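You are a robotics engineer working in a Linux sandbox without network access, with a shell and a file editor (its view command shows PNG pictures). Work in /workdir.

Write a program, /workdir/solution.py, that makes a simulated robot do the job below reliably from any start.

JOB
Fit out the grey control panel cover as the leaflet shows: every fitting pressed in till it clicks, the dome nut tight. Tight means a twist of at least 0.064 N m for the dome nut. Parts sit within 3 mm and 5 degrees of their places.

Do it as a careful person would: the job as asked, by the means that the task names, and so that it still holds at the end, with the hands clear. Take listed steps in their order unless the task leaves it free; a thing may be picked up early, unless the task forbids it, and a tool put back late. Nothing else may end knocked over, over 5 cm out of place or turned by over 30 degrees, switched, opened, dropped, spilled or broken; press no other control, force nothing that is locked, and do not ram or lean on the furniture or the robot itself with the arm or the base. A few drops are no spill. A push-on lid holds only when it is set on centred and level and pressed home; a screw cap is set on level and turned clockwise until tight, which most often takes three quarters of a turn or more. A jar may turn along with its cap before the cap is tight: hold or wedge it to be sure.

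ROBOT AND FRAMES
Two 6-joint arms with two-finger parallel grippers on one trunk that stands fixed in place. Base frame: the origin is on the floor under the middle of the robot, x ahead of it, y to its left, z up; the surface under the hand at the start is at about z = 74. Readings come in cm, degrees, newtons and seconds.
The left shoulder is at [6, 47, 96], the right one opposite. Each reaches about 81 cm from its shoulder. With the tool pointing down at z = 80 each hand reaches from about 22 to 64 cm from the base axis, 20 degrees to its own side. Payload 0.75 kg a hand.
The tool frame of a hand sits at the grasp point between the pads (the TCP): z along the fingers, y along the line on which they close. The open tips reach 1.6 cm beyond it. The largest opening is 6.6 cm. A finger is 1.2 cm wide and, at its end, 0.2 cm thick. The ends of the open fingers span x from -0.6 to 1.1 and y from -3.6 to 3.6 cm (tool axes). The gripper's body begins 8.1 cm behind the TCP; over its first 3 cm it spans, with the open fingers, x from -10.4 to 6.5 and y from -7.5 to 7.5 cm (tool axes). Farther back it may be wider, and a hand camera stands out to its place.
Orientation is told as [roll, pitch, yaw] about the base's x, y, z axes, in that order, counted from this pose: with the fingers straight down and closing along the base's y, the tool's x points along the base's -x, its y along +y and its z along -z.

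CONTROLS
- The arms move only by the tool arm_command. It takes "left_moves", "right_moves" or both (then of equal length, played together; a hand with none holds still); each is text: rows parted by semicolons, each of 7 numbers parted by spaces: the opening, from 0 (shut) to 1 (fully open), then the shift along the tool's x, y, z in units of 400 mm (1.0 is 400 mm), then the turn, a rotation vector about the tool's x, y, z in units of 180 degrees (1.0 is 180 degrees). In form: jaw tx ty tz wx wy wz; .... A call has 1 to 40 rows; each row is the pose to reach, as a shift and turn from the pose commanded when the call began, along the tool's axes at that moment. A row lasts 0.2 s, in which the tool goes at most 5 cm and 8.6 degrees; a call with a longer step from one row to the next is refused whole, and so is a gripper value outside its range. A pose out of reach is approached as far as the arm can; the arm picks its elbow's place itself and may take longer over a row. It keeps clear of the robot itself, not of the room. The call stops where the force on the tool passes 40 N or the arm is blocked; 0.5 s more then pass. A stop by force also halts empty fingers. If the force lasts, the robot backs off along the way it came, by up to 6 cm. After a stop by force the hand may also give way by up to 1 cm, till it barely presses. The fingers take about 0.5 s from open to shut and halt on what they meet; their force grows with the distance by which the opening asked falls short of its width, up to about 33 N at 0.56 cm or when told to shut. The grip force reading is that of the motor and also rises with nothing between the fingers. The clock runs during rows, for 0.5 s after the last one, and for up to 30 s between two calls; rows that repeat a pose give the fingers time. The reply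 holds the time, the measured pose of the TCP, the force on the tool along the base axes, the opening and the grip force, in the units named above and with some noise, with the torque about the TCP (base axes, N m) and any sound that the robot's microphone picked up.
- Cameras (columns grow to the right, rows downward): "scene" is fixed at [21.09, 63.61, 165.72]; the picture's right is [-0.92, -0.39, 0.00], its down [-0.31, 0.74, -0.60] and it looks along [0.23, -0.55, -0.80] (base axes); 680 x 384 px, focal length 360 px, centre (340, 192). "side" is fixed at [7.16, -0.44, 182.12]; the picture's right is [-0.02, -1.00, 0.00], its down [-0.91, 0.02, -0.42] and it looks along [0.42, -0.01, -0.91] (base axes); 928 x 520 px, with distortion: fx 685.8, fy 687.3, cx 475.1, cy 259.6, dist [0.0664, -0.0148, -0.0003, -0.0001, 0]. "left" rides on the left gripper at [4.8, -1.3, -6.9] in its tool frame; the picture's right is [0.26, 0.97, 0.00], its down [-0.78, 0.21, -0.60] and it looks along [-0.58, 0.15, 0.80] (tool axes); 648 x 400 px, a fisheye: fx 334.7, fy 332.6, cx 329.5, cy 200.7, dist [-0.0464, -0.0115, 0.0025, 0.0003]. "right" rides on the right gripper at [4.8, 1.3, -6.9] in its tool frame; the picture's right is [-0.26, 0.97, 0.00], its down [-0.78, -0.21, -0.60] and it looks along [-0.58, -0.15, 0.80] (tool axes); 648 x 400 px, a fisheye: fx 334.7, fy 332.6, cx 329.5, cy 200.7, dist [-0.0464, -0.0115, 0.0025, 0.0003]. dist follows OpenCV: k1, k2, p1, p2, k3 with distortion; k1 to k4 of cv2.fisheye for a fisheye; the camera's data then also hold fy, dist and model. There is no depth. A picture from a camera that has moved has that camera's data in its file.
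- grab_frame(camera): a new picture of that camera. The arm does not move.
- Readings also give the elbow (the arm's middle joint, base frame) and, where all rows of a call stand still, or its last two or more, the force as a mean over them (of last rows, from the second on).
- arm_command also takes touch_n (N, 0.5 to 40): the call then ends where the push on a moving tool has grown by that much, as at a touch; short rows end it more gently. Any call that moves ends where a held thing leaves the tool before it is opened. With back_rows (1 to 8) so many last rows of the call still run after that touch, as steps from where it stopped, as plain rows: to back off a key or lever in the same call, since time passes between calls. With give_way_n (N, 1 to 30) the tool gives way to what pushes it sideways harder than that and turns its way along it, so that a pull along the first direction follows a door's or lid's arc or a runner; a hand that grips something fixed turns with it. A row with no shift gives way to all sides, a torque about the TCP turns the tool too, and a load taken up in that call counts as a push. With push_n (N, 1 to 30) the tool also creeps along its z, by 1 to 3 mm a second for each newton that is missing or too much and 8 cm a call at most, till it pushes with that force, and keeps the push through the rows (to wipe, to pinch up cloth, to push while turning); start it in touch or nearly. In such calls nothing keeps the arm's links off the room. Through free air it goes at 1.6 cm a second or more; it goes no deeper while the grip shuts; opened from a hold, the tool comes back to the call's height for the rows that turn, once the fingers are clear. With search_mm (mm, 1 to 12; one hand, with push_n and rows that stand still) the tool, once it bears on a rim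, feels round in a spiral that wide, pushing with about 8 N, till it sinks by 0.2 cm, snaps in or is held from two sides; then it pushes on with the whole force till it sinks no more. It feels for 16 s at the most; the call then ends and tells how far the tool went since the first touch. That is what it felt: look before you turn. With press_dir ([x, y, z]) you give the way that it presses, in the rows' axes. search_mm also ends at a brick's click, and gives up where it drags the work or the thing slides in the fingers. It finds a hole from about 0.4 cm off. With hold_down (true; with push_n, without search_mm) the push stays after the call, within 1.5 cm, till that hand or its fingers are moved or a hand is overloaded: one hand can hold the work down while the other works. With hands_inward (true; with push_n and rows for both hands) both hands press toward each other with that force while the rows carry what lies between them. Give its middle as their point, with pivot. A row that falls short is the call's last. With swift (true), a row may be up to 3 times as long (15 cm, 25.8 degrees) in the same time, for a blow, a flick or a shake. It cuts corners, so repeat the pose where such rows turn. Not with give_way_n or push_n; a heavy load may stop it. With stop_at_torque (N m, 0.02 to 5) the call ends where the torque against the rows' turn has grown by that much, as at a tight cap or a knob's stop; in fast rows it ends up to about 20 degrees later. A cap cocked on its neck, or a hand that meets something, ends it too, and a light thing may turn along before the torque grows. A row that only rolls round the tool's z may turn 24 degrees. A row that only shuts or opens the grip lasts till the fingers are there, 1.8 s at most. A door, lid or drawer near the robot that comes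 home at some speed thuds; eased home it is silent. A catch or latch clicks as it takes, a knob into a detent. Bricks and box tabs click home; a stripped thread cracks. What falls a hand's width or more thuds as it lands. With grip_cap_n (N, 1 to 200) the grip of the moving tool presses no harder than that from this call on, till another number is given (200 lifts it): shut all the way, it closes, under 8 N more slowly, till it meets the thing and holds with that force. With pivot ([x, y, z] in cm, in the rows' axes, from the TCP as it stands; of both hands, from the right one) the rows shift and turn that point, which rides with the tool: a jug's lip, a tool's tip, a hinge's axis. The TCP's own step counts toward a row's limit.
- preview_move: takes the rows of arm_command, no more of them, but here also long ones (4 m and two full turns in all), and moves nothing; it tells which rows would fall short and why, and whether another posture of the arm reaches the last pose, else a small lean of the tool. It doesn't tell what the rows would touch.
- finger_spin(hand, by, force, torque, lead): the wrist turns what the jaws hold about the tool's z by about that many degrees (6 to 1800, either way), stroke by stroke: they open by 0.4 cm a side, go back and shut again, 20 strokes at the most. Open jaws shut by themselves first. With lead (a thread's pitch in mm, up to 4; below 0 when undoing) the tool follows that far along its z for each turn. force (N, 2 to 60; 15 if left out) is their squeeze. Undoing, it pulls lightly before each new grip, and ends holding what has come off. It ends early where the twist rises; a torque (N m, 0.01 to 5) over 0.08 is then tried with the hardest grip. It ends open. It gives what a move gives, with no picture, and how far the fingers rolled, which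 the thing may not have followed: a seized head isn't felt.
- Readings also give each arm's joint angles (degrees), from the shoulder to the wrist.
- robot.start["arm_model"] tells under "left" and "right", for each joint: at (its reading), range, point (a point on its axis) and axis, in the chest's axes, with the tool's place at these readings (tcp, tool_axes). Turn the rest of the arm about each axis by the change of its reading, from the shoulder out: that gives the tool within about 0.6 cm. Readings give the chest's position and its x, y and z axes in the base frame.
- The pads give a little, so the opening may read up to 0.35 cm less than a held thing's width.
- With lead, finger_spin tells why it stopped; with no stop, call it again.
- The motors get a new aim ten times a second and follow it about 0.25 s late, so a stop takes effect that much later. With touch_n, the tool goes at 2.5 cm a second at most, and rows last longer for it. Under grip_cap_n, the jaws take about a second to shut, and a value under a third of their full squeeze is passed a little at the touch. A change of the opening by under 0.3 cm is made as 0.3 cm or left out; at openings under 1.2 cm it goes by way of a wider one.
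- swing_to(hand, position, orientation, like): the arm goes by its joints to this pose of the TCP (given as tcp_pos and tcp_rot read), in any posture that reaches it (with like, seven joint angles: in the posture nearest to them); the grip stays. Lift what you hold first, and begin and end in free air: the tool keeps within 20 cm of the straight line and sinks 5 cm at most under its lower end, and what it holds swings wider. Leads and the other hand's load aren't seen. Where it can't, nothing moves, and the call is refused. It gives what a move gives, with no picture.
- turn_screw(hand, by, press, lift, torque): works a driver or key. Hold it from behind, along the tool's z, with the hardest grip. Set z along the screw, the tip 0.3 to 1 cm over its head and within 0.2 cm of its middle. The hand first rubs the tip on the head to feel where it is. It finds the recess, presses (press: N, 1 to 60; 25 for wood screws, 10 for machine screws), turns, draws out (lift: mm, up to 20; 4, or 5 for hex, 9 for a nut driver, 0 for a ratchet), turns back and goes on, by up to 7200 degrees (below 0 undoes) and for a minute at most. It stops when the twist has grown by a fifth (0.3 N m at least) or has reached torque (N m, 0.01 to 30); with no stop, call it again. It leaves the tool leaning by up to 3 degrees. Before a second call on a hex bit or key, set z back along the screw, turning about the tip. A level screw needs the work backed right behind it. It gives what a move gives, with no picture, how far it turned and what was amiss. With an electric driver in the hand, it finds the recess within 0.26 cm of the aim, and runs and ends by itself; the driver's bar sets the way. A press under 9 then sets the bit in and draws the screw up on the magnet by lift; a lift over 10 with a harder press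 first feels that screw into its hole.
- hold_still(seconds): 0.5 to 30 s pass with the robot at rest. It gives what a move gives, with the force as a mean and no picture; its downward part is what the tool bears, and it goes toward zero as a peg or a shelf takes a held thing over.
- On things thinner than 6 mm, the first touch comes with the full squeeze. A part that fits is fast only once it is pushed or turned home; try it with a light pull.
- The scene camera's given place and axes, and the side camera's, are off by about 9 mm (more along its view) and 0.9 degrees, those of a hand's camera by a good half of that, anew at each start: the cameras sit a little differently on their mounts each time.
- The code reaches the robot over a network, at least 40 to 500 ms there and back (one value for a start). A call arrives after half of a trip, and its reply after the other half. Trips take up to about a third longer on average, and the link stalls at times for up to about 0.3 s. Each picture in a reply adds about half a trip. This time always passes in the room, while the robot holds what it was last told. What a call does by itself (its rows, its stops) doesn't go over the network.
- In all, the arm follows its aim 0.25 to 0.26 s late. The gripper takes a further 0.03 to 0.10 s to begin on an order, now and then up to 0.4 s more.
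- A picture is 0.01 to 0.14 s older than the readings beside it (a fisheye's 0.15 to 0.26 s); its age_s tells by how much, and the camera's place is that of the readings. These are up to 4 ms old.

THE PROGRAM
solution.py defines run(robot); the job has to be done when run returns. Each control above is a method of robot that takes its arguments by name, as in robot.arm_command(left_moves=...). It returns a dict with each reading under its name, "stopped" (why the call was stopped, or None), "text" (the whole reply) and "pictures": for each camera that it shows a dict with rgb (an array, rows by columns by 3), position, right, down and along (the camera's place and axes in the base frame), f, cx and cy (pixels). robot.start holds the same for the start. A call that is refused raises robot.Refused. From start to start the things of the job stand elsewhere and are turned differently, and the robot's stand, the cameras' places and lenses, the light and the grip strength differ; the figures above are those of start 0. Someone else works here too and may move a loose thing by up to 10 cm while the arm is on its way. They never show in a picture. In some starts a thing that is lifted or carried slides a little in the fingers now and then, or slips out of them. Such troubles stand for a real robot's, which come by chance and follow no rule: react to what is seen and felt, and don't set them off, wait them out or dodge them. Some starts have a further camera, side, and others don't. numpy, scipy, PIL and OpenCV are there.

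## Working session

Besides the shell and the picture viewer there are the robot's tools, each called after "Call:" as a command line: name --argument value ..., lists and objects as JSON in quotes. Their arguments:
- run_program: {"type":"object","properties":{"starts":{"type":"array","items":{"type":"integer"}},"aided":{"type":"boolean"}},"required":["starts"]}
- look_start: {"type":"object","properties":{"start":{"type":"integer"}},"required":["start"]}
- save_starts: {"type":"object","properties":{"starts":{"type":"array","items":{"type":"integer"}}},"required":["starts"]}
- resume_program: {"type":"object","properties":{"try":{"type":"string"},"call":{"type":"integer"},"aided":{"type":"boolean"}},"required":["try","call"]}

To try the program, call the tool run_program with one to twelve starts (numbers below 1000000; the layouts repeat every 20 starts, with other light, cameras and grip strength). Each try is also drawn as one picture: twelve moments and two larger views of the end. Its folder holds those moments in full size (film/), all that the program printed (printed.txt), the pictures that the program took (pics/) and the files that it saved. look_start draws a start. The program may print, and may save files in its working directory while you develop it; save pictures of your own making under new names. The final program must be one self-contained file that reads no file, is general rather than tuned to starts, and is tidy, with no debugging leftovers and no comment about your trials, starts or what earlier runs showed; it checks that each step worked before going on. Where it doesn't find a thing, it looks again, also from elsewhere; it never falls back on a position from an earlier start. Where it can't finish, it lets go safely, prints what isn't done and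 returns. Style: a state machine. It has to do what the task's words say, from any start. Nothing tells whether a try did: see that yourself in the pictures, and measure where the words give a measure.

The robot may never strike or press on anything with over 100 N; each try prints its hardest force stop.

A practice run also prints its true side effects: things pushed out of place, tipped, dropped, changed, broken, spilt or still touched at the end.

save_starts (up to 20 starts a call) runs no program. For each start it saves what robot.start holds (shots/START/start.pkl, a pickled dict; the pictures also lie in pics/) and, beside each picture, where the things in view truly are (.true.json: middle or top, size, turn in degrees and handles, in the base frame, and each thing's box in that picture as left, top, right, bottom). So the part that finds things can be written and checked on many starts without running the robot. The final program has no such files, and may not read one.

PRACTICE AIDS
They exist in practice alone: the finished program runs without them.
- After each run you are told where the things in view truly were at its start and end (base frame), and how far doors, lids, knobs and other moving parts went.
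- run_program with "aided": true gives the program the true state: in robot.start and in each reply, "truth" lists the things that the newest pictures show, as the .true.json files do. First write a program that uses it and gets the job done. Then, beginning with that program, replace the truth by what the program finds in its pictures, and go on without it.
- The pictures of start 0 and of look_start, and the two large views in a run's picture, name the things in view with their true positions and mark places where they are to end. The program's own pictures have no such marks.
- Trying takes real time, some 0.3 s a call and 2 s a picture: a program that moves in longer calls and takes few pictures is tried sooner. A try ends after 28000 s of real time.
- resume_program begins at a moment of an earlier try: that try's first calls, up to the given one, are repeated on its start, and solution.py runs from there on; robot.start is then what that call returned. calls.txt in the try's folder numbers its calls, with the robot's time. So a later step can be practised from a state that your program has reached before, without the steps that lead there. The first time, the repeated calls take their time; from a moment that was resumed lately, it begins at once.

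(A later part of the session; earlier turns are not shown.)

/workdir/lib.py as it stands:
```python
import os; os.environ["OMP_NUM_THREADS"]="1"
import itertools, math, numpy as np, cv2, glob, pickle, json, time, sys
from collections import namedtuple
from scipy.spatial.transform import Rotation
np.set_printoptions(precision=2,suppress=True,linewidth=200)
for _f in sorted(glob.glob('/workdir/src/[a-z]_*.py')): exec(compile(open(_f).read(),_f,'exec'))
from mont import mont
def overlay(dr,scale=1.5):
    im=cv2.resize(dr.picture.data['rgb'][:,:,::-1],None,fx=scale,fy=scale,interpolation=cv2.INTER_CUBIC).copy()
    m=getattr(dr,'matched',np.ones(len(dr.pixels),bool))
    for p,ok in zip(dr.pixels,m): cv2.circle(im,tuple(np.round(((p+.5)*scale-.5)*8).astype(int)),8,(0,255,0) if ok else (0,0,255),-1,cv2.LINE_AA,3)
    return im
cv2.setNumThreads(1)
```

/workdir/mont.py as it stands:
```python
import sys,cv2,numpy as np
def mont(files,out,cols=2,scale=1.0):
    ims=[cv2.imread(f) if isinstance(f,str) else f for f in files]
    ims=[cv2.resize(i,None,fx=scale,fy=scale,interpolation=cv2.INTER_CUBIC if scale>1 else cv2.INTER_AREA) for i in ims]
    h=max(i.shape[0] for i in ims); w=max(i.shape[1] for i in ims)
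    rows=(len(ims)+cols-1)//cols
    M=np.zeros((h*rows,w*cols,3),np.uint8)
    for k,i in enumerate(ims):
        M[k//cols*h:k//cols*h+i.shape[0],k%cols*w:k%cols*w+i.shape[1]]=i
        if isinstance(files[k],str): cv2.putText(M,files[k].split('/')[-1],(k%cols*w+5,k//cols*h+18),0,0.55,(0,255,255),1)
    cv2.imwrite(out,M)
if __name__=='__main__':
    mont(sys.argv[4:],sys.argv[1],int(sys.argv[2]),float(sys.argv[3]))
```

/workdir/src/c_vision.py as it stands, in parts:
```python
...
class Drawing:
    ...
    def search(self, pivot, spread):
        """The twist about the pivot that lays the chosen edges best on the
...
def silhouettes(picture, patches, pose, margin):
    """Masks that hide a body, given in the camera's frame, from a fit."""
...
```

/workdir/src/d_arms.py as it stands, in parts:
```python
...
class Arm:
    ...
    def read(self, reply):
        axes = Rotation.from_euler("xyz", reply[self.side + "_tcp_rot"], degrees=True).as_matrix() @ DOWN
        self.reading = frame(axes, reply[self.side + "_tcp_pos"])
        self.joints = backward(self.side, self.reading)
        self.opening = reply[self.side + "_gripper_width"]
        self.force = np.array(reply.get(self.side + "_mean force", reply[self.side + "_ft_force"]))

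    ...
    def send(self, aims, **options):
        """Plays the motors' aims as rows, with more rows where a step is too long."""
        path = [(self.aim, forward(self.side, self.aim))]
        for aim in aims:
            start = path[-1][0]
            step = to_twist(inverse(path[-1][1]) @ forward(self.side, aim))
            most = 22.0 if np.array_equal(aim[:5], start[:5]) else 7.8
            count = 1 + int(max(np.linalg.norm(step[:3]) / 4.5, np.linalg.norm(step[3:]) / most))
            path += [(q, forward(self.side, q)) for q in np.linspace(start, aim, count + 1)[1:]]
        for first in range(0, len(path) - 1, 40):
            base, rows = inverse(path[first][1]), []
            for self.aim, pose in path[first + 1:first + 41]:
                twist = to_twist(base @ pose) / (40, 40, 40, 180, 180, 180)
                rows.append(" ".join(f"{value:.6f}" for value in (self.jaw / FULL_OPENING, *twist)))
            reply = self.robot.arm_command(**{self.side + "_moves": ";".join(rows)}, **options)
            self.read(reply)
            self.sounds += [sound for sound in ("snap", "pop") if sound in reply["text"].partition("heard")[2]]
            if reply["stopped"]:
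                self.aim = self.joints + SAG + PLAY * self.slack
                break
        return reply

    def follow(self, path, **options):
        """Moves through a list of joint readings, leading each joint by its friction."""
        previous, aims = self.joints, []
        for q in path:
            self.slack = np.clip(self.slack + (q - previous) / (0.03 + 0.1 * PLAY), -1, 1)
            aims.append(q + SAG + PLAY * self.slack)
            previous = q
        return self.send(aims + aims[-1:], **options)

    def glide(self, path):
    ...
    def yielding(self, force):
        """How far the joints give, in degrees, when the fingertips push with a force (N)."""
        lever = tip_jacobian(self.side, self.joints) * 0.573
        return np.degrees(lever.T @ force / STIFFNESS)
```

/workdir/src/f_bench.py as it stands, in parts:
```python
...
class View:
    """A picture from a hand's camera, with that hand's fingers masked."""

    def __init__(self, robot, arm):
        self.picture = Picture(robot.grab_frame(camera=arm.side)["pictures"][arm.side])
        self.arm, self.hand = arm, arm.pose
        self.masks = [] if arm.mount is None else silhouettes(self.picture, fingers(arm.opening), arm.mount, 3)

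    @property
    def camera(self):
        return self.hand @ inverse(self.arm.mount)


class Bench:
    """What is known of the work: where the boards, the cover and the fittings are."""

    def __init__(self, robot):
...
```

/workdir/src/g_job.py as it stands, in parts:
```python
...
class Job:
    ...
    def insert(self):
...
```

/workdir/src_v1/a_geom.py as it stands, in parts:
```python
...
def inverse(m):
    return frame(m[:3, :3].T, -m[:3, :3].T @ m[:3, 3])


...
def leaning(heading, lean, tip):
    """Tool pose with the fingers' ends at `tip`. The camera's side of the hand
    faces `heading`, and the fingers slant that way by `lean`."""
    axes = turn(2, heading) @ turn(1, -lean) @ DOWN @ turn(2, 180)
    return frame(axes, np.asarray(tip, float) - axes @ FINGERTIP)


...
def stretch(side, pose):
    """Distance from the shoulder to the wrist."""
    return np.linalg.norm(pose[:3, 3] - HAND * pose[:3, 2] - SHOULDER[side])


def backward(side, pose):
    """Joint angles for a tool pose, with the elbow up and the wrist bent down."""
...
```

```bash
cd /workdir; for s in 0 1 2 3 7 10 17; do echo "start $s: $(grep -h RESULT runs/016_start$s/dev.txt | sed 's/ *RESULT //; s/\[.*//' | tr '\n' ';')"; done; ls runs | tail -12; cat t15.py | head -60
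```

```text
start 0: rivet True 1 ;rivet True 1 ;rivet True 7 ;rivet True 1 ;grille True 1 ;grommet False 9 ;pushed grommet True;grille True 3 ;grommet False 1 ;pushed grommet True;green lamp True 1 ;yellow lamp True 1 ;red lamp False 1 ;pushed red lamp True;key True 11 ;GIVE UP key left hand 2.29;gland True 1 ;bezel False 4 ;pushed bezel True;collar True 2 ;stop button True 1 ;window False 1 ;pushed window True;
start 1: rivet True 1 ;rivet False 10 ;pushed rivet False;rivet True 2 ;rivet True 2 ;grille False 2 ;pushed grille True;grommet False 2 ;pushed grommet True;grille True 1 ;grommet False 1 ;pushed grommet True;green lamp True 4 ;yellow lamp True 2 ;red lamp True 5 ;key True 1 ;key True 5 ;collar True 1 ;gland True 1 ;bezel False 1 ;pushed bezel True;
start 2: rivet True 1 ;rivet True 1 ;rivet True 4 ;rivet True 1 ;grille False 1 ;pushed grille True;grommet False 1 ;pushed grommet True;grille True 1 ;grommet False 1 ;pushed grommet True;green lamp False 2 ;pushed green lamp True;yellow lamp True 1 ;red lamp False 2 ;pushed red lamp True;key True 1 ;key True 6 ;GIVE UP collar right hand 3.94;gland True 1 ;bezel False 1 ;pushed bezel True;
start 3: rivet True 1 ;rivet True 1 ;rivet True 5 ;GIVE UP rivet right hand 1.42;grille True 1 ;grommet False 3 ;pushed grommet True;grille True 1 ;grommet False 6 ;pushed grommet True;green lamp True 1 ;yellow lamp True 2 ;red lamp True 1 ;key True 1 ;key True 2 ;collar True 1 ;gland True 2 ;bezel False 2 ;pushed bezel True;GIVE UP nut left 3.77;stop button True 1 ;window False 1 ;pushed window True;
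start 7: rivet True 1 ;rivet True 1 ;rivet True 3 ;rivet True 1 ;grille False 1 ;pushed grille True;grommet False 2 ;pushed grommet True;grille True 1 ;grommet False 2 ;pushed grommet True;green lamp True 2 ;yellow lamp True 2 ;red lamp True 3 ;key True 1 ;key True 2 ;gland True 1 ;bezel False 1 ;pushed bezel True;collar True 4 ;stop button True 1 ;window False 3 ;pushed window True;
start 10: rivet True 1 ;rivet True 1 ;rivet True 9 ;rivet True 1 ;grille True 1 ;grommet False 3 ;pushed grommet True;grille True 1 ;grommet False 2 ;pushed grommet True;green lamp True 3 ;yellow lamp True 2 ;GIVE UP red lamp table 3.25;key True 2 ;key True 3 ;collar True 7 ;gland True 1 ;bezel False 2 ;pushed bezel True;
start 17: rivet True 3 ;rivet True 1 ;rivet True 9 ;rivet True 1 ;grille True 1 ;grommet False 2 ;pushed grommet True;grille True 1 ;grommet False 4 ;pushed grommet True;green lamp True 2 ;yellow lamp True 2 ;GIVE UP red lamp table 3.33;key True 1 ;key True 4 ;collar True 1 ;gland True 2 ;bezel False 1 ;pushed bezel True;
012_start9
013_start15
014_start15
015_start9
016_start0
016_start1
016_start10
016_start15
016_start17
016_start2
016_start3
016_start7
# search simulation
import numpy as np, cv2
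rng=np.random.default_rng(0)
grid=np.mgrid[-0.6:0.601:0.025,-0.6:0.601:0.025]
def best(misses,s,k,w,pw):
    b=(1+(grid**2).sum(0)/s**2)**-pw
    for m in misses: b=b*(1-k*np.exp(-(((grid-m[:,None,None])**2).sum(0)/w**2)**2))
    c=cv2.GaussianBlur(b,(0,0),3.0); return grid.reshape(2,-1)[:,c.argmax()]
for cap in (.08,.11):
  for s,k,w,pw in ((.13,.85,.09,2),(.15,.9,.11,2),(.15,.9,.13,2),(.15,.9,.11,1.5),(.2,.95,.13,2)):
    N={}
    for name,sig in (('good',.065),('bad',.2)):
        n=[]
        for t in range(150):
            h=rng.normal(size=2)*sig*(1.2,.8); M=[]
            while len(M)<60:
                p=best(M,s,k,w,pw)+rng.normal(size=2)*.055
                if np.linalg.norm(p-h)<cap: break
                M.append(p+rng.normal(size=2)*.02)
            n.append(len(M)+1)
        N[name]=(round(np.mean(n),1),int(np.percentile(n,90)),int(np.percentile(n,98)))
    print(cap,s,k,w,pw,N)
```

```bash
cd /workdir; grep -l search_mm runs/*/dev.txt | head; grep -h -A2 search_mm runs/*/dev.txt | cut -c1-260 | head -40
```

```text
runs/006_start0/dev.txt
#14 t=44.2 w=137 arm_command {'push_n': 20, 'search_mm': 4, 'press_dir': [0.001376706708492793, -0.006487985804163422, 0.9999780051175344]} l rows 2 p[45.9, 19.2, 82.39] F[3.35, -1.61, 10.74] w1.45 g33
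      >> the left tool went since the first touch: [-0.02, 0.09, -0.06]
    rel [ 0.39 -0.36  1.26 -1.89 -2.87  0.21]
```

```bash
cd /workdir; awk '/PLAN rivet/{c++} c==2{print}' runs/016_start1/dev.txt | grep -v '^#' | grep -v '==' | cut -c1-170 | head -40; awk '/PLAN key/{c++} c==2{print}' runs/016_start0/dev.txt | grep -v '^#' | grep -v '==' | cut -c1-170 | head -40
```

```text
    PLAN rivet left 0.0 Grasp(heading=0, lean=0, tip=(0, 0, 0.2), width=1.6, cost=0.0) 
    left 0.88 surprise 0.7
    part 0.74 off [ 0.01  0.   -0.04  0.06 -0.07  0.09] miss [ 0.08 -0.08  0.11 -0.12 -0.21  0.06]
    down [-0.09  0.05 -0.09]
    opening 1.43 for 1.6
    slip [-0.11 -0.04 -0.1   0.12  0.04 -0.29]
    cover 0.93 surprise 1.2
    held 0.51 slid [ 0.03  0.   -0.03  0.   -0.15 -0.  ]
    vs survey [-0.03  0.03  0.01  0.16 -0.24  0.09] off [-0.12 -0.01  2.48 -0.09  0.37  0.12]
    peck [0. 0.] landed [ 0.31  0.09  1.26  0.01 -0.49 -0.41] depth 0.04 Fz 14
    peck [0. 0.] landed [ 0.16 -0.06  1.16 -0.38 -0.39 -0.23] depth 0.14 Fz 15
    peck [0. 0.] landed [ 0.15 -0.03  1.16 -0.06 -0.67 -0.3 ] depth 0.14 Fz 13
    peck [-0.03  0.  ] landed [-0.07 -0.1   1.21 -0.18 -0.26 -0.22] depth 0.09 Fz 13
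    peck [0.   0.03] landed [ 0.12  0.02  1.15 -0.24 -0.58 -0.21] depth 0.15 Fz 14
    cover 0.95 surprise 0.9
    held 0.37 slid [ 0.01  0.   -0.08 -0.   -0.02 -0.  ]
    vs survey [-0.    0.01  0.02  0.2  -0.19  0.01] off [ 0.16 -0.03  2.63 -0.05 -0.28 -0.17]
    peck [-0.03  0.03] landed [-0.06  0.08  1.09 -0.26 -0.51 -0.32] depth 0.21 Fz 13
    peck [0. 0.] landed [-0.08 -0.06  1.02 -0.29 -0.37 -0.13] depth 0.28 Fz 12
    peck [0.   0.03] landed [-0.11  0.07  0.99 -0.01 -0.07 -0.13] depth 0.31 Fz 10
    peck [0.03 0.03] landed [-0.07  0.02  0.93 -0.07 -0.16 -0.33] depth 0.37 Fz 10
    peck [0.05 0.1 ] landed [ 0.02  0.16  0.9  -0.2   0.03 -0.04] depth 0.40 Fz 11
    home [ 0.37 -0.04  0.57 -0.54 -0.81 -0.21]
    force 12 [45.22 19.83 79.66] [ 0.6  0.1 19.7]
    force 18 [45.2  19.82 79.63] [-0.2  0.4 23.7]
    force 24 [45.15 19.81 79.47] [ 3.9 -2.2 27.5]
    RESULT rivet False 10 []
    cover 0.67 surprise 1.6
    seated 0.30 [ 0.12 -0.07  0.58  0.46  0.98  0.  ]
    PUSH left 0.1 Grasp(heading=350, lean=0, tip=array([0., 0., 1.]), width=0.0, cost=0.0)
    above [0.1  0.01 0.58]
    on [ 0.27 -0.12  0.51] [-4.5  4.2  8.8]
    force 12 [44.97 19.23 80.64] [-5.5  1.5 20.1]
    force 18 [44.08 19.37 79.15] [ 4.  -5.  13.1]
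    force 24 [44.09 19.35 79.14] [ 4.5 -5.7 21.1]
    force 30 [44.09 19.36 79.12] [ 6.4 -7.6 25.5]
    RESULT pushed rivet False
    PLAN key right 7.2 Grasp(heading=180, lean=-5, tip=(0, 0, 0.24357787137382908), width=3.2, cost=0.48) relay
    right 0.92 surprise 0.5
    part 0.97 off [-0.01  0.    0.01  0.08  0.14 -0.  ] miss [-0.1   0.03 -0.01 -0.02 -0.19 -0.03]
    down [0.06 0.13 0.  ]
    opening 3.09 for 3.2
    slip [ 0.18 -0.08  0.05  0.2   0.08  0.11]
    held 0.69 slid [ 0.19 -0.02 -0.15 -0.    1.58  0.11]
    stood [ 0.04  0.01  0.11 -0.06 -0.05 -0.02]
```

```bash
cd /workdir; cat > t16.py <<'E'
import re,sys,glob,collections
import numpy as np
rows=collections.defaultdict(list)
for f in [g for a in sys.argv[1:] for g in sorted(glob.glob('runs/%s*/dev.txt'%a))]:
    kind=None; pk=[]
    for l in open(f):
        l=l.strip()
        if l.startswith('PLAN'): kind=re.match(r'PLAN (.*?) (left|right|None)',l).group(1); pk=[]; forces=[]; home=None
        elif l.startswith('peck'): pk.append((float(re.search(r'depth (\S+)',l).group(1)),float(re.search(r'Fz (\S+)',l).group(1))))
        elif l.startswith('home'): home=[float(x) for x in re.search(r'\[(.*?)\]',l).group(1).split()]
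        elif l.startswith('force'): forces.append(int(l.split()[1]))
        elif l.startswith('RESULT') and home and 'pushed' not in l:
            rows[kind].append('%s%.2f/%.0f h%.2f f%d%s'%('(%.2f)'%max(p[0] for p in pk[:-1]) if len(pk)>1 else '',pk[-1][0],pk[-1][1],home[2],max(forces+[0]),'' if 'True' in l else '!'))
for k,v in rows.items(): print(k,':',' | '.join(v))
E
python3 t16.py 016
```

```text
rivet : 0.92/4 h0.14 f12 | 0.78/3 h0.08 f12 | (0.27)0.80/4 h0.10 f18 | 0.63/3 h0.05 f12 | 0.89/4 h0.17 f12 | (0.37)0.40/11 h0.57 f24! | (0.13)0.93/3 h0.09 f12 | (0.07)0.60/4 h0.08 f12 | 0.71/4 h0.24 f12 | 0.77/5 h0.13 f12 | (0.32)0.65/4 h0.10 f12 | 0.83/3 h0.12 f12 | (0.26)0.70/4 h0.03 f12 | 0.75/4 h0.14 f12 | (0.23)0.95/1 h-0.01 f12 | 0.61/4 h0.07 f12 | 0.94/4 h0.10 f24 | 0.52/4 h0.05 f12 | (0.09)0.77/4 h0.06 f12 | 0.60/3 h0.05 f12 | 0.80/3 h0.19 f12 | 0.55/4 h0.17 f12 | (0.19)0.77/4 h0.07 f12 | 0.87/4 h0.15 f12 | 0.76/4 h0.06 f12 | (0.10)0.73/4 h0.06 f12 | 0.91/5 h0.14 f12
grille : 0.63/4 h0.20 f12 | (0.03)0.70/4 h0.18 f18 | (0.12)0.88/3 h0.33 f24! | 0.76/6 h0.21 f18 | 0.87/4 h0.08 f12 | 0.78/3 h0.15 f12 | 0.87/2 h0.09 f12 | 0.67/4 h0.22 f18 | 0.67/3 h0.49 f24! | 0.50/4 h0.25 f24 | 0.32/4 h0.22 f12 | 0.62/3 h0.18 f18 | 0.55/5 h0.26 f24! | 0.73/4 h0.21 f18
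grommet : (0.22)0.32/5 h0.38 f0! | 0.27/7 h0.06 f0! | (0.20)0.49/4 h-0.02 f0! | 0.74/4 h0.01 f0! | (0.24)0.30/4 h0.53 f0! | (0.02)0.51/3 h0.25 f0! | (0.20)0.28/4 h0.03 f0! | (0.21)0.36/4 h0.11 f0! | 0.32/5 h0.01 f0! | 0.26/6 h0.50 f0! | (0.23)0.29/5 h0.48 f0! | (0.20)0.30/5 h0.03 f0! | (0.12)0.57/3 h0.03 f0! | (0.32)0.70/3 h0.04 f0!
green lamp : 0.87/4 h0.07 f18 | (0.19)0.71/3 h0.10 f18 | (0.07)0.76/3 h0.15 f12 | (-0.03)0.77/4 h0.16 f12 | (-0.02)0.94/4 h0.20 f24! | 0.84/4 h0.12 f12 | (0.01)0.72/4 h0.19 f12
yellow lamp : 0.88/4 h0.06 f18 | (0.13)0.80/3 h0.15 f12 | (0.02)0.75/4 h0.16 f12 | (0.15)0.74/3 h0.16 f12 | 0.95/3 h0.04 f12 | (-0.03)0.78/3 h0.16 f12 | (-0.04)0.61/4 h0.23 f12
red lamp : 0.71/4 h-0.06 f24! | (0.09)0.89/4 h0.15 f12 | (0.16)0.72/4 h-0.03 f24! | 0.63/4 h0.05 f18 | (0.09)0.68/4 h0.15 f12
key : (0.40)0.32/5 h0.65 f12 | 0.64/8 h0.50 f12 | (0.06)0.31/6 h0.67 f12 | (0.05)0.50/7 h0.50 f12 | (0.01)0.42/5 h0.56 f12 | 0.60/6 h0.55 f12 | (0.03)0.35/5 h0.43 f12 | 0.68/6 h0.29 f12 | (0.12)0.30/5 h0.65 f12 | 0.42/7 h0.59 f12 | (-0.02)0.40/6 h0.60 f12 | 0.64/4 h0.47 f12 | (-0.24)0.42/6 h0.72 f12
gland : 0.76/4 h0.13 f12 | 0.80/4 h0.14 f12 | 0.64/4 h0.14 f12 | (0.04)0.62/4 h0.13 f12 | 0.83/3 h0.13 f12 | (0.06)0.65/5 h0.13 f12 | 0.77/5 h0.11 f12
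bezel : (0.18)0.40/2 h0.39 f0! | 0.84/8 h0.15 f0! | (-0.06)0.76/4 h0.19 f0! | 0.79/4 h0.15 f0! | 0.60/4 h0.03 f0! | (0.29)0.45/7 h0.43 f0! | 1.08/4 h-0.07 f0!
collar : (0.01)0.74/6 h0.03 f0 | 0.72/4 h-0.00 f0 | (0.22)0.76/4 h0.00 f0 | 0.75/6 h0.04 f0 | 0.75/5 h0.04 f0 | (-0.03)0.67/5 h0.13 f0
stop button : 0.70/4 h0.12 f12 | 0.72/5 h0.42 f0 | 0.79/3 h0.20 f12
window : 0.96/2 h-0.13 f0! | 0.81/4 h0.04 f0! | (0.05)0.38/5 h0.20 f0!
```

```bash
cd /workdir; cat > t17.py <<'E'
import re,sys,glob,collections
import numpy as np
rows=collections.defaultdict(list)
for f in [g for a in sys.argv[1:] for g in sorted(glob.glob('runs/%s*/dev.txt'%a))]:
    kind=None; pk=[]
    for l in open(f):
        l=l.strip()
        if l.startswith('PLAN'): kind=re.match(r'PLAN (.*?) (left|right|None)',l).group(1).split()[-1]; pk=[]
        elif l.startswith('peck'): pk.append((float(re.search(r'depth (\S+)',l).group(1)),float(re.search(r'Fz (\S+)',l).group(1))))
        elif l.startswith('RESULT') and 'pushed' not in l and len(pk)>1:
            rows[kind].append(' '.join('%.0f/%.0f'%(100*p[0],p[1]) for p in pk))
for k,v in rows.items(): print(k,':',' | '.join(v))
E
python3 t17.py 016
```

```text
rivet : 21/8 21/8 22/8 22/8 23/7 27/8 80/4 | 4/14 14/15 14/13 9/13 15/14 21/13 28/12 31/10 37/10 40/11 | 13/11 93/3 | 7/12 60/4 | 17/9 19/7 18/8 32/7 30/8 7/8 8/10 7/9 65/4 | 16/8 26/9 70/4 | 23/9 13/8 14/6 13/10 19/10 14/9 14/8 15/7 95/1 | 9/6 8/9 9/9 77/4 | 8/10 9/9 19/9 7/9 77/4 | 13/10 13/14 13/12 12/12 13/10 14/10 14/14 15/11 13/10 12/13 13/10 16/12 13/11 17/11 16/10 | 6/8 10/9 73/4
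grommet : 19/4 -0/3 7/4 6/4 19/4 17/7 18/6 22/6 32/5 | 20/8 49/4 | 20/6 24/7 30/4 | 2/10 51/3 | 20/5 28/4 | 16/6 21/5 19/6 36/4 | 23/7 23/8 29/5 | 14/7 14/5 16/7 20/5 19/5 30/5 | 12/7 57/3 | 32/7 70/3
grille : 3/15 -3/13 70/4 | 12/10 88/3
key : 5/12 3/11 11/10 11/11 10/11 8/10 2/13 1/10 3/12 40/7 32/5 | 28/8 23/10 22/10 19/8 21/10 28/8 22/8 26/8 23/10 21/7 23/7 19/9 20/11 21/10 20/8 | -3/10 6/11 4/10 -3/9 31/6 | 5/12 50/7 | 1/9 0/9 42/5 | 1/10 3/8 2/10 35/5 | 10/8 3/8 10/7 5/9 12/6 30/5 | -2/10 40/6 | -24/15 42/6
bezel : -3/5 18/4 9/7 40/2 | -6/9 76/4 | 29/10 45/7
collar : 1/12 74/6 | 20/11 7/12 10/12 22/13 12/14 6/12 76/4 | -3/12 -6/10 -5/11 67/5
lamp : 18/10 19/9 17/9 71/3 | 13/11 80/3 | 8/14 -6/12 9/14 -7/12 89/4 | 7/10 -0/12 76/3 | 2/10 75/4 | -3/10 77/4 | 15/10 74/3 | -2/11 94/4 | 16/11 72/4 | -3/9 78/3 | 1/11 72/4 | -4/12 61/4 | 9/12 -4/12 68/4
gland : 4/14 62/4 | 6/16 65/5
window : 5/10 -1/7 38/5
```

```bash
cd /workdir; mkdir -p bak && cp -r src bak/src_016 && python3 - <<'E'
import re
def sub(path, old, new):
    s=open(path).read(); assert s.count(old)==1,(path,old,s.count(old)); open(path,'w').write(s.replace(old,new))
p='src/d_arms.py'
sub(p,'''            count = 1 + int(max(np.linalg.norm(step[:3]) / 4.5, np.linalg.norm(step[3:]) / most))
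''','''            angle = max(np.linalg.norm(step[3:]), np.abs(aim - start).max())
            count = 1 + int(max(np.linalg.norm(step[:3]) / 4.5, angle / most))
''')
sub(p,'''    def follow(self, path, **options):
        """Moves through a list of joint readings, leading each joint by its friction."""
''','''    def follow(self, path, push=0.0):
        """Moves through a list of joint readings, leading each joint by its friction,
        and then pushes straight down with a force (N)."""
''')
sub(p,'''        return self.send(aims + aims[-1:], **options)
''','''        if push:
            aims += [aims[-1] + self.yielding((0, 0, -force)) for force in np.linspace(0, push, 4)[1:]]
        return self.send(aims + aims[-1:])
''')
p='src/f_bench.py'
sub(p,'''    """A picture from a hand's camera, with that hand's fingers masked."""

    def __init__(self, robot, arm):
        self.picture''','''    """A picture from the camera of a hand at rest, with that hand's fingers masked."""

    def __init__(self, robot, arm):
        arm.send([arm.aim])
        self.picture''')
sub(p,'''        return self.hand @ inverse(self.arm.mount)
''','''        return self.hand @ inverse(self.arm.mount)

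    def hide(self, held):
        """Masks the fitting in the hand as well."""
        self.masks += silhouettes(self.picture, held.whole, self.arm.mount @ held.pose, 3)
''')
E
python3 - <<'E'
import sys; sys.path.insert(0,'/workdir')
from lib import *
for side,pts in (('left',((46,33),(52,38),(38,28),(42,10),(38,4),(44,18))),('right',((46,-23),(52,-30),(38,-25),(42,-8),(36,-4),(44,-14)))):
    for x,y in pts:
        H=leaning(180,-5,(x,y,101)); print(side,x,y,'%.1f'%stretch(side,H),backward(side,H).round(0))
E
```

```text
left 46 33 48.7 [-20. -69.  73.   2.  81. -20.]
left 52 38 52.5 [-11. -60.  60.   1.  85. -12.]
left 38 28 44.6 [-32. -79.  85.   3.  79. -32.]
left 42 10 57.1 [-47. -47.  39.   4.  94. -47.]
left 38 4 59.0 [-55. -40.  27.   4. 100. -54.]
left 44 18 53.6 [-39. -57.  56.   3.  88. -39.]
right 46 -23 52.5 [ 32. -60.  60.  -3.  86.  32.]
right 52 -30 54.4 [ 21. -55.  52.  -2.  88.  21.]
right 38 -25 46.0 [ 36. -75.  81.  -3.  80.  36.]
right 42 -8 58.4 [ 49. -42.  31.  -4.  98.  48.]
right 36 -4 58.0 [ 57. -44.  34.  -4.  97.  56.]
right 44 -14 55.8 [ 42. -51.  46.  -3.  92.  42.]
```

```bash
cd /workdir; cat t13.py; grep -h "^ *part 0" runs/016_start*/dev.txt | awk '{print $2}' | sort -n | head -20 | tr '\n' ' '; echo; grep -h "^ *\(left\|right\|cover\) 0" runs/016_start*/dev.txt | awk '{print $1,$2}' | sort -k2 -n | head -30 | tr '\n' ';'
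```

```text
# offline: new cover and in-hand fits against the true bias
from rp import *
import re,subprocess
runs=sys.argv[1:]
out=subprocess.run(['python','t10.py']+runs,capture_output=True,text=True).stdout
R=[]
for l in out.strip().split('\n'):
    run=runs[0][:9]+l.split()[0]; n=int(l.split('#')[1].split()[0]); b,h=[np.array([float(x) for x in v.split()]) for v in re.findall(r'\[(.*?)\]',l)[:2]]
    true=b if np.isnan(h[0]) else (b+h)/2
    old=load('runs/%s/st/%03d_insert.pkl'%(run,n)); job=load([f for m,f in states(run,'aim') if m<n][-1])
    part,arm=job.part,job.arm; tip=(0,0,-part.size.peg)
    Rz=turn(2,math.degrees(math.atan2(*old.raised(0)[1::-1,0]))).T
    oldrel=apply(old.arm.pose@part.pose,tip)-old.seat[:3,3]
    view=View(Fake(run,n),arm); t0=time.time()
    held,hs=job.bench.in_hand(view,part,(0.12,0.03,0.07,0.5,2.5,0.5)); hv=view.drawing
    cover=job.bench.measure(view,'cover',masks=silhouettes(view.picture,part.whole,arm.mount@held,3),focus=part.seat[:3,3])
    if cover is None: print(l[:40],'no cover',view.drawing.score); cv2.imwrite('v/nc_%s_%d.jpg'%(run,n),overlay(view.drawing)); continue
    dc=Rz@(apply(arm.pose@part.pose,tip)-(cover@part.seat)[:3,3]-oldrel); dh=Rz@(apply(arm.pose@held,tip)-apply(arm.pose@part.pose,tip))
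    R.append((true,dc[:2],dh[:2]))
    print(l[:37],'true %-14s cover %-20s held %-20s tilt %5.1f res %-14s %.2f %.2f'%(true,dc,dh,to_twist(held@inverse(part.pose))[4],true-dc[:2]-dh[:2],view.drawing.score,hs))
T,C,H=np.array(R).transpose(1,0,2)
rms=lambda x:np.sqrt((x**2).mean(0)).round(3).tolist()
print('old',rms(T),'cover',rms(T-C),'both',rms(T-C-H),'half',rms(T-C-H/2),'mean',(T-C-H).mean(0))
0.00 0.00 0.32 0.33 0.37 0.42 0.43 0.43 0.47 0.49 0.52 0.55 0.55 0.56 0.56 0.59 0.62 0.63 0.63 0.65 
left 0.40;left 0.40;cover 0.54;cover 0.56;cover 0.56;cover 0.57;cover 0.60;cover 0.61;cover 0.62;cover 0.64;cover 0.64;cover 0.65;cover 0.66;cover 0.66;cover 0.67;cover 0.68;cover 0.68;left 0.68;cover 0.69;cover 0.69;cover 0.69;cover 0.69;cover 0.70;left 0.70;cover 0.71;cover 0.72;cover 0.72;cover 0.72;cover 0.72;cover 0.72;
```

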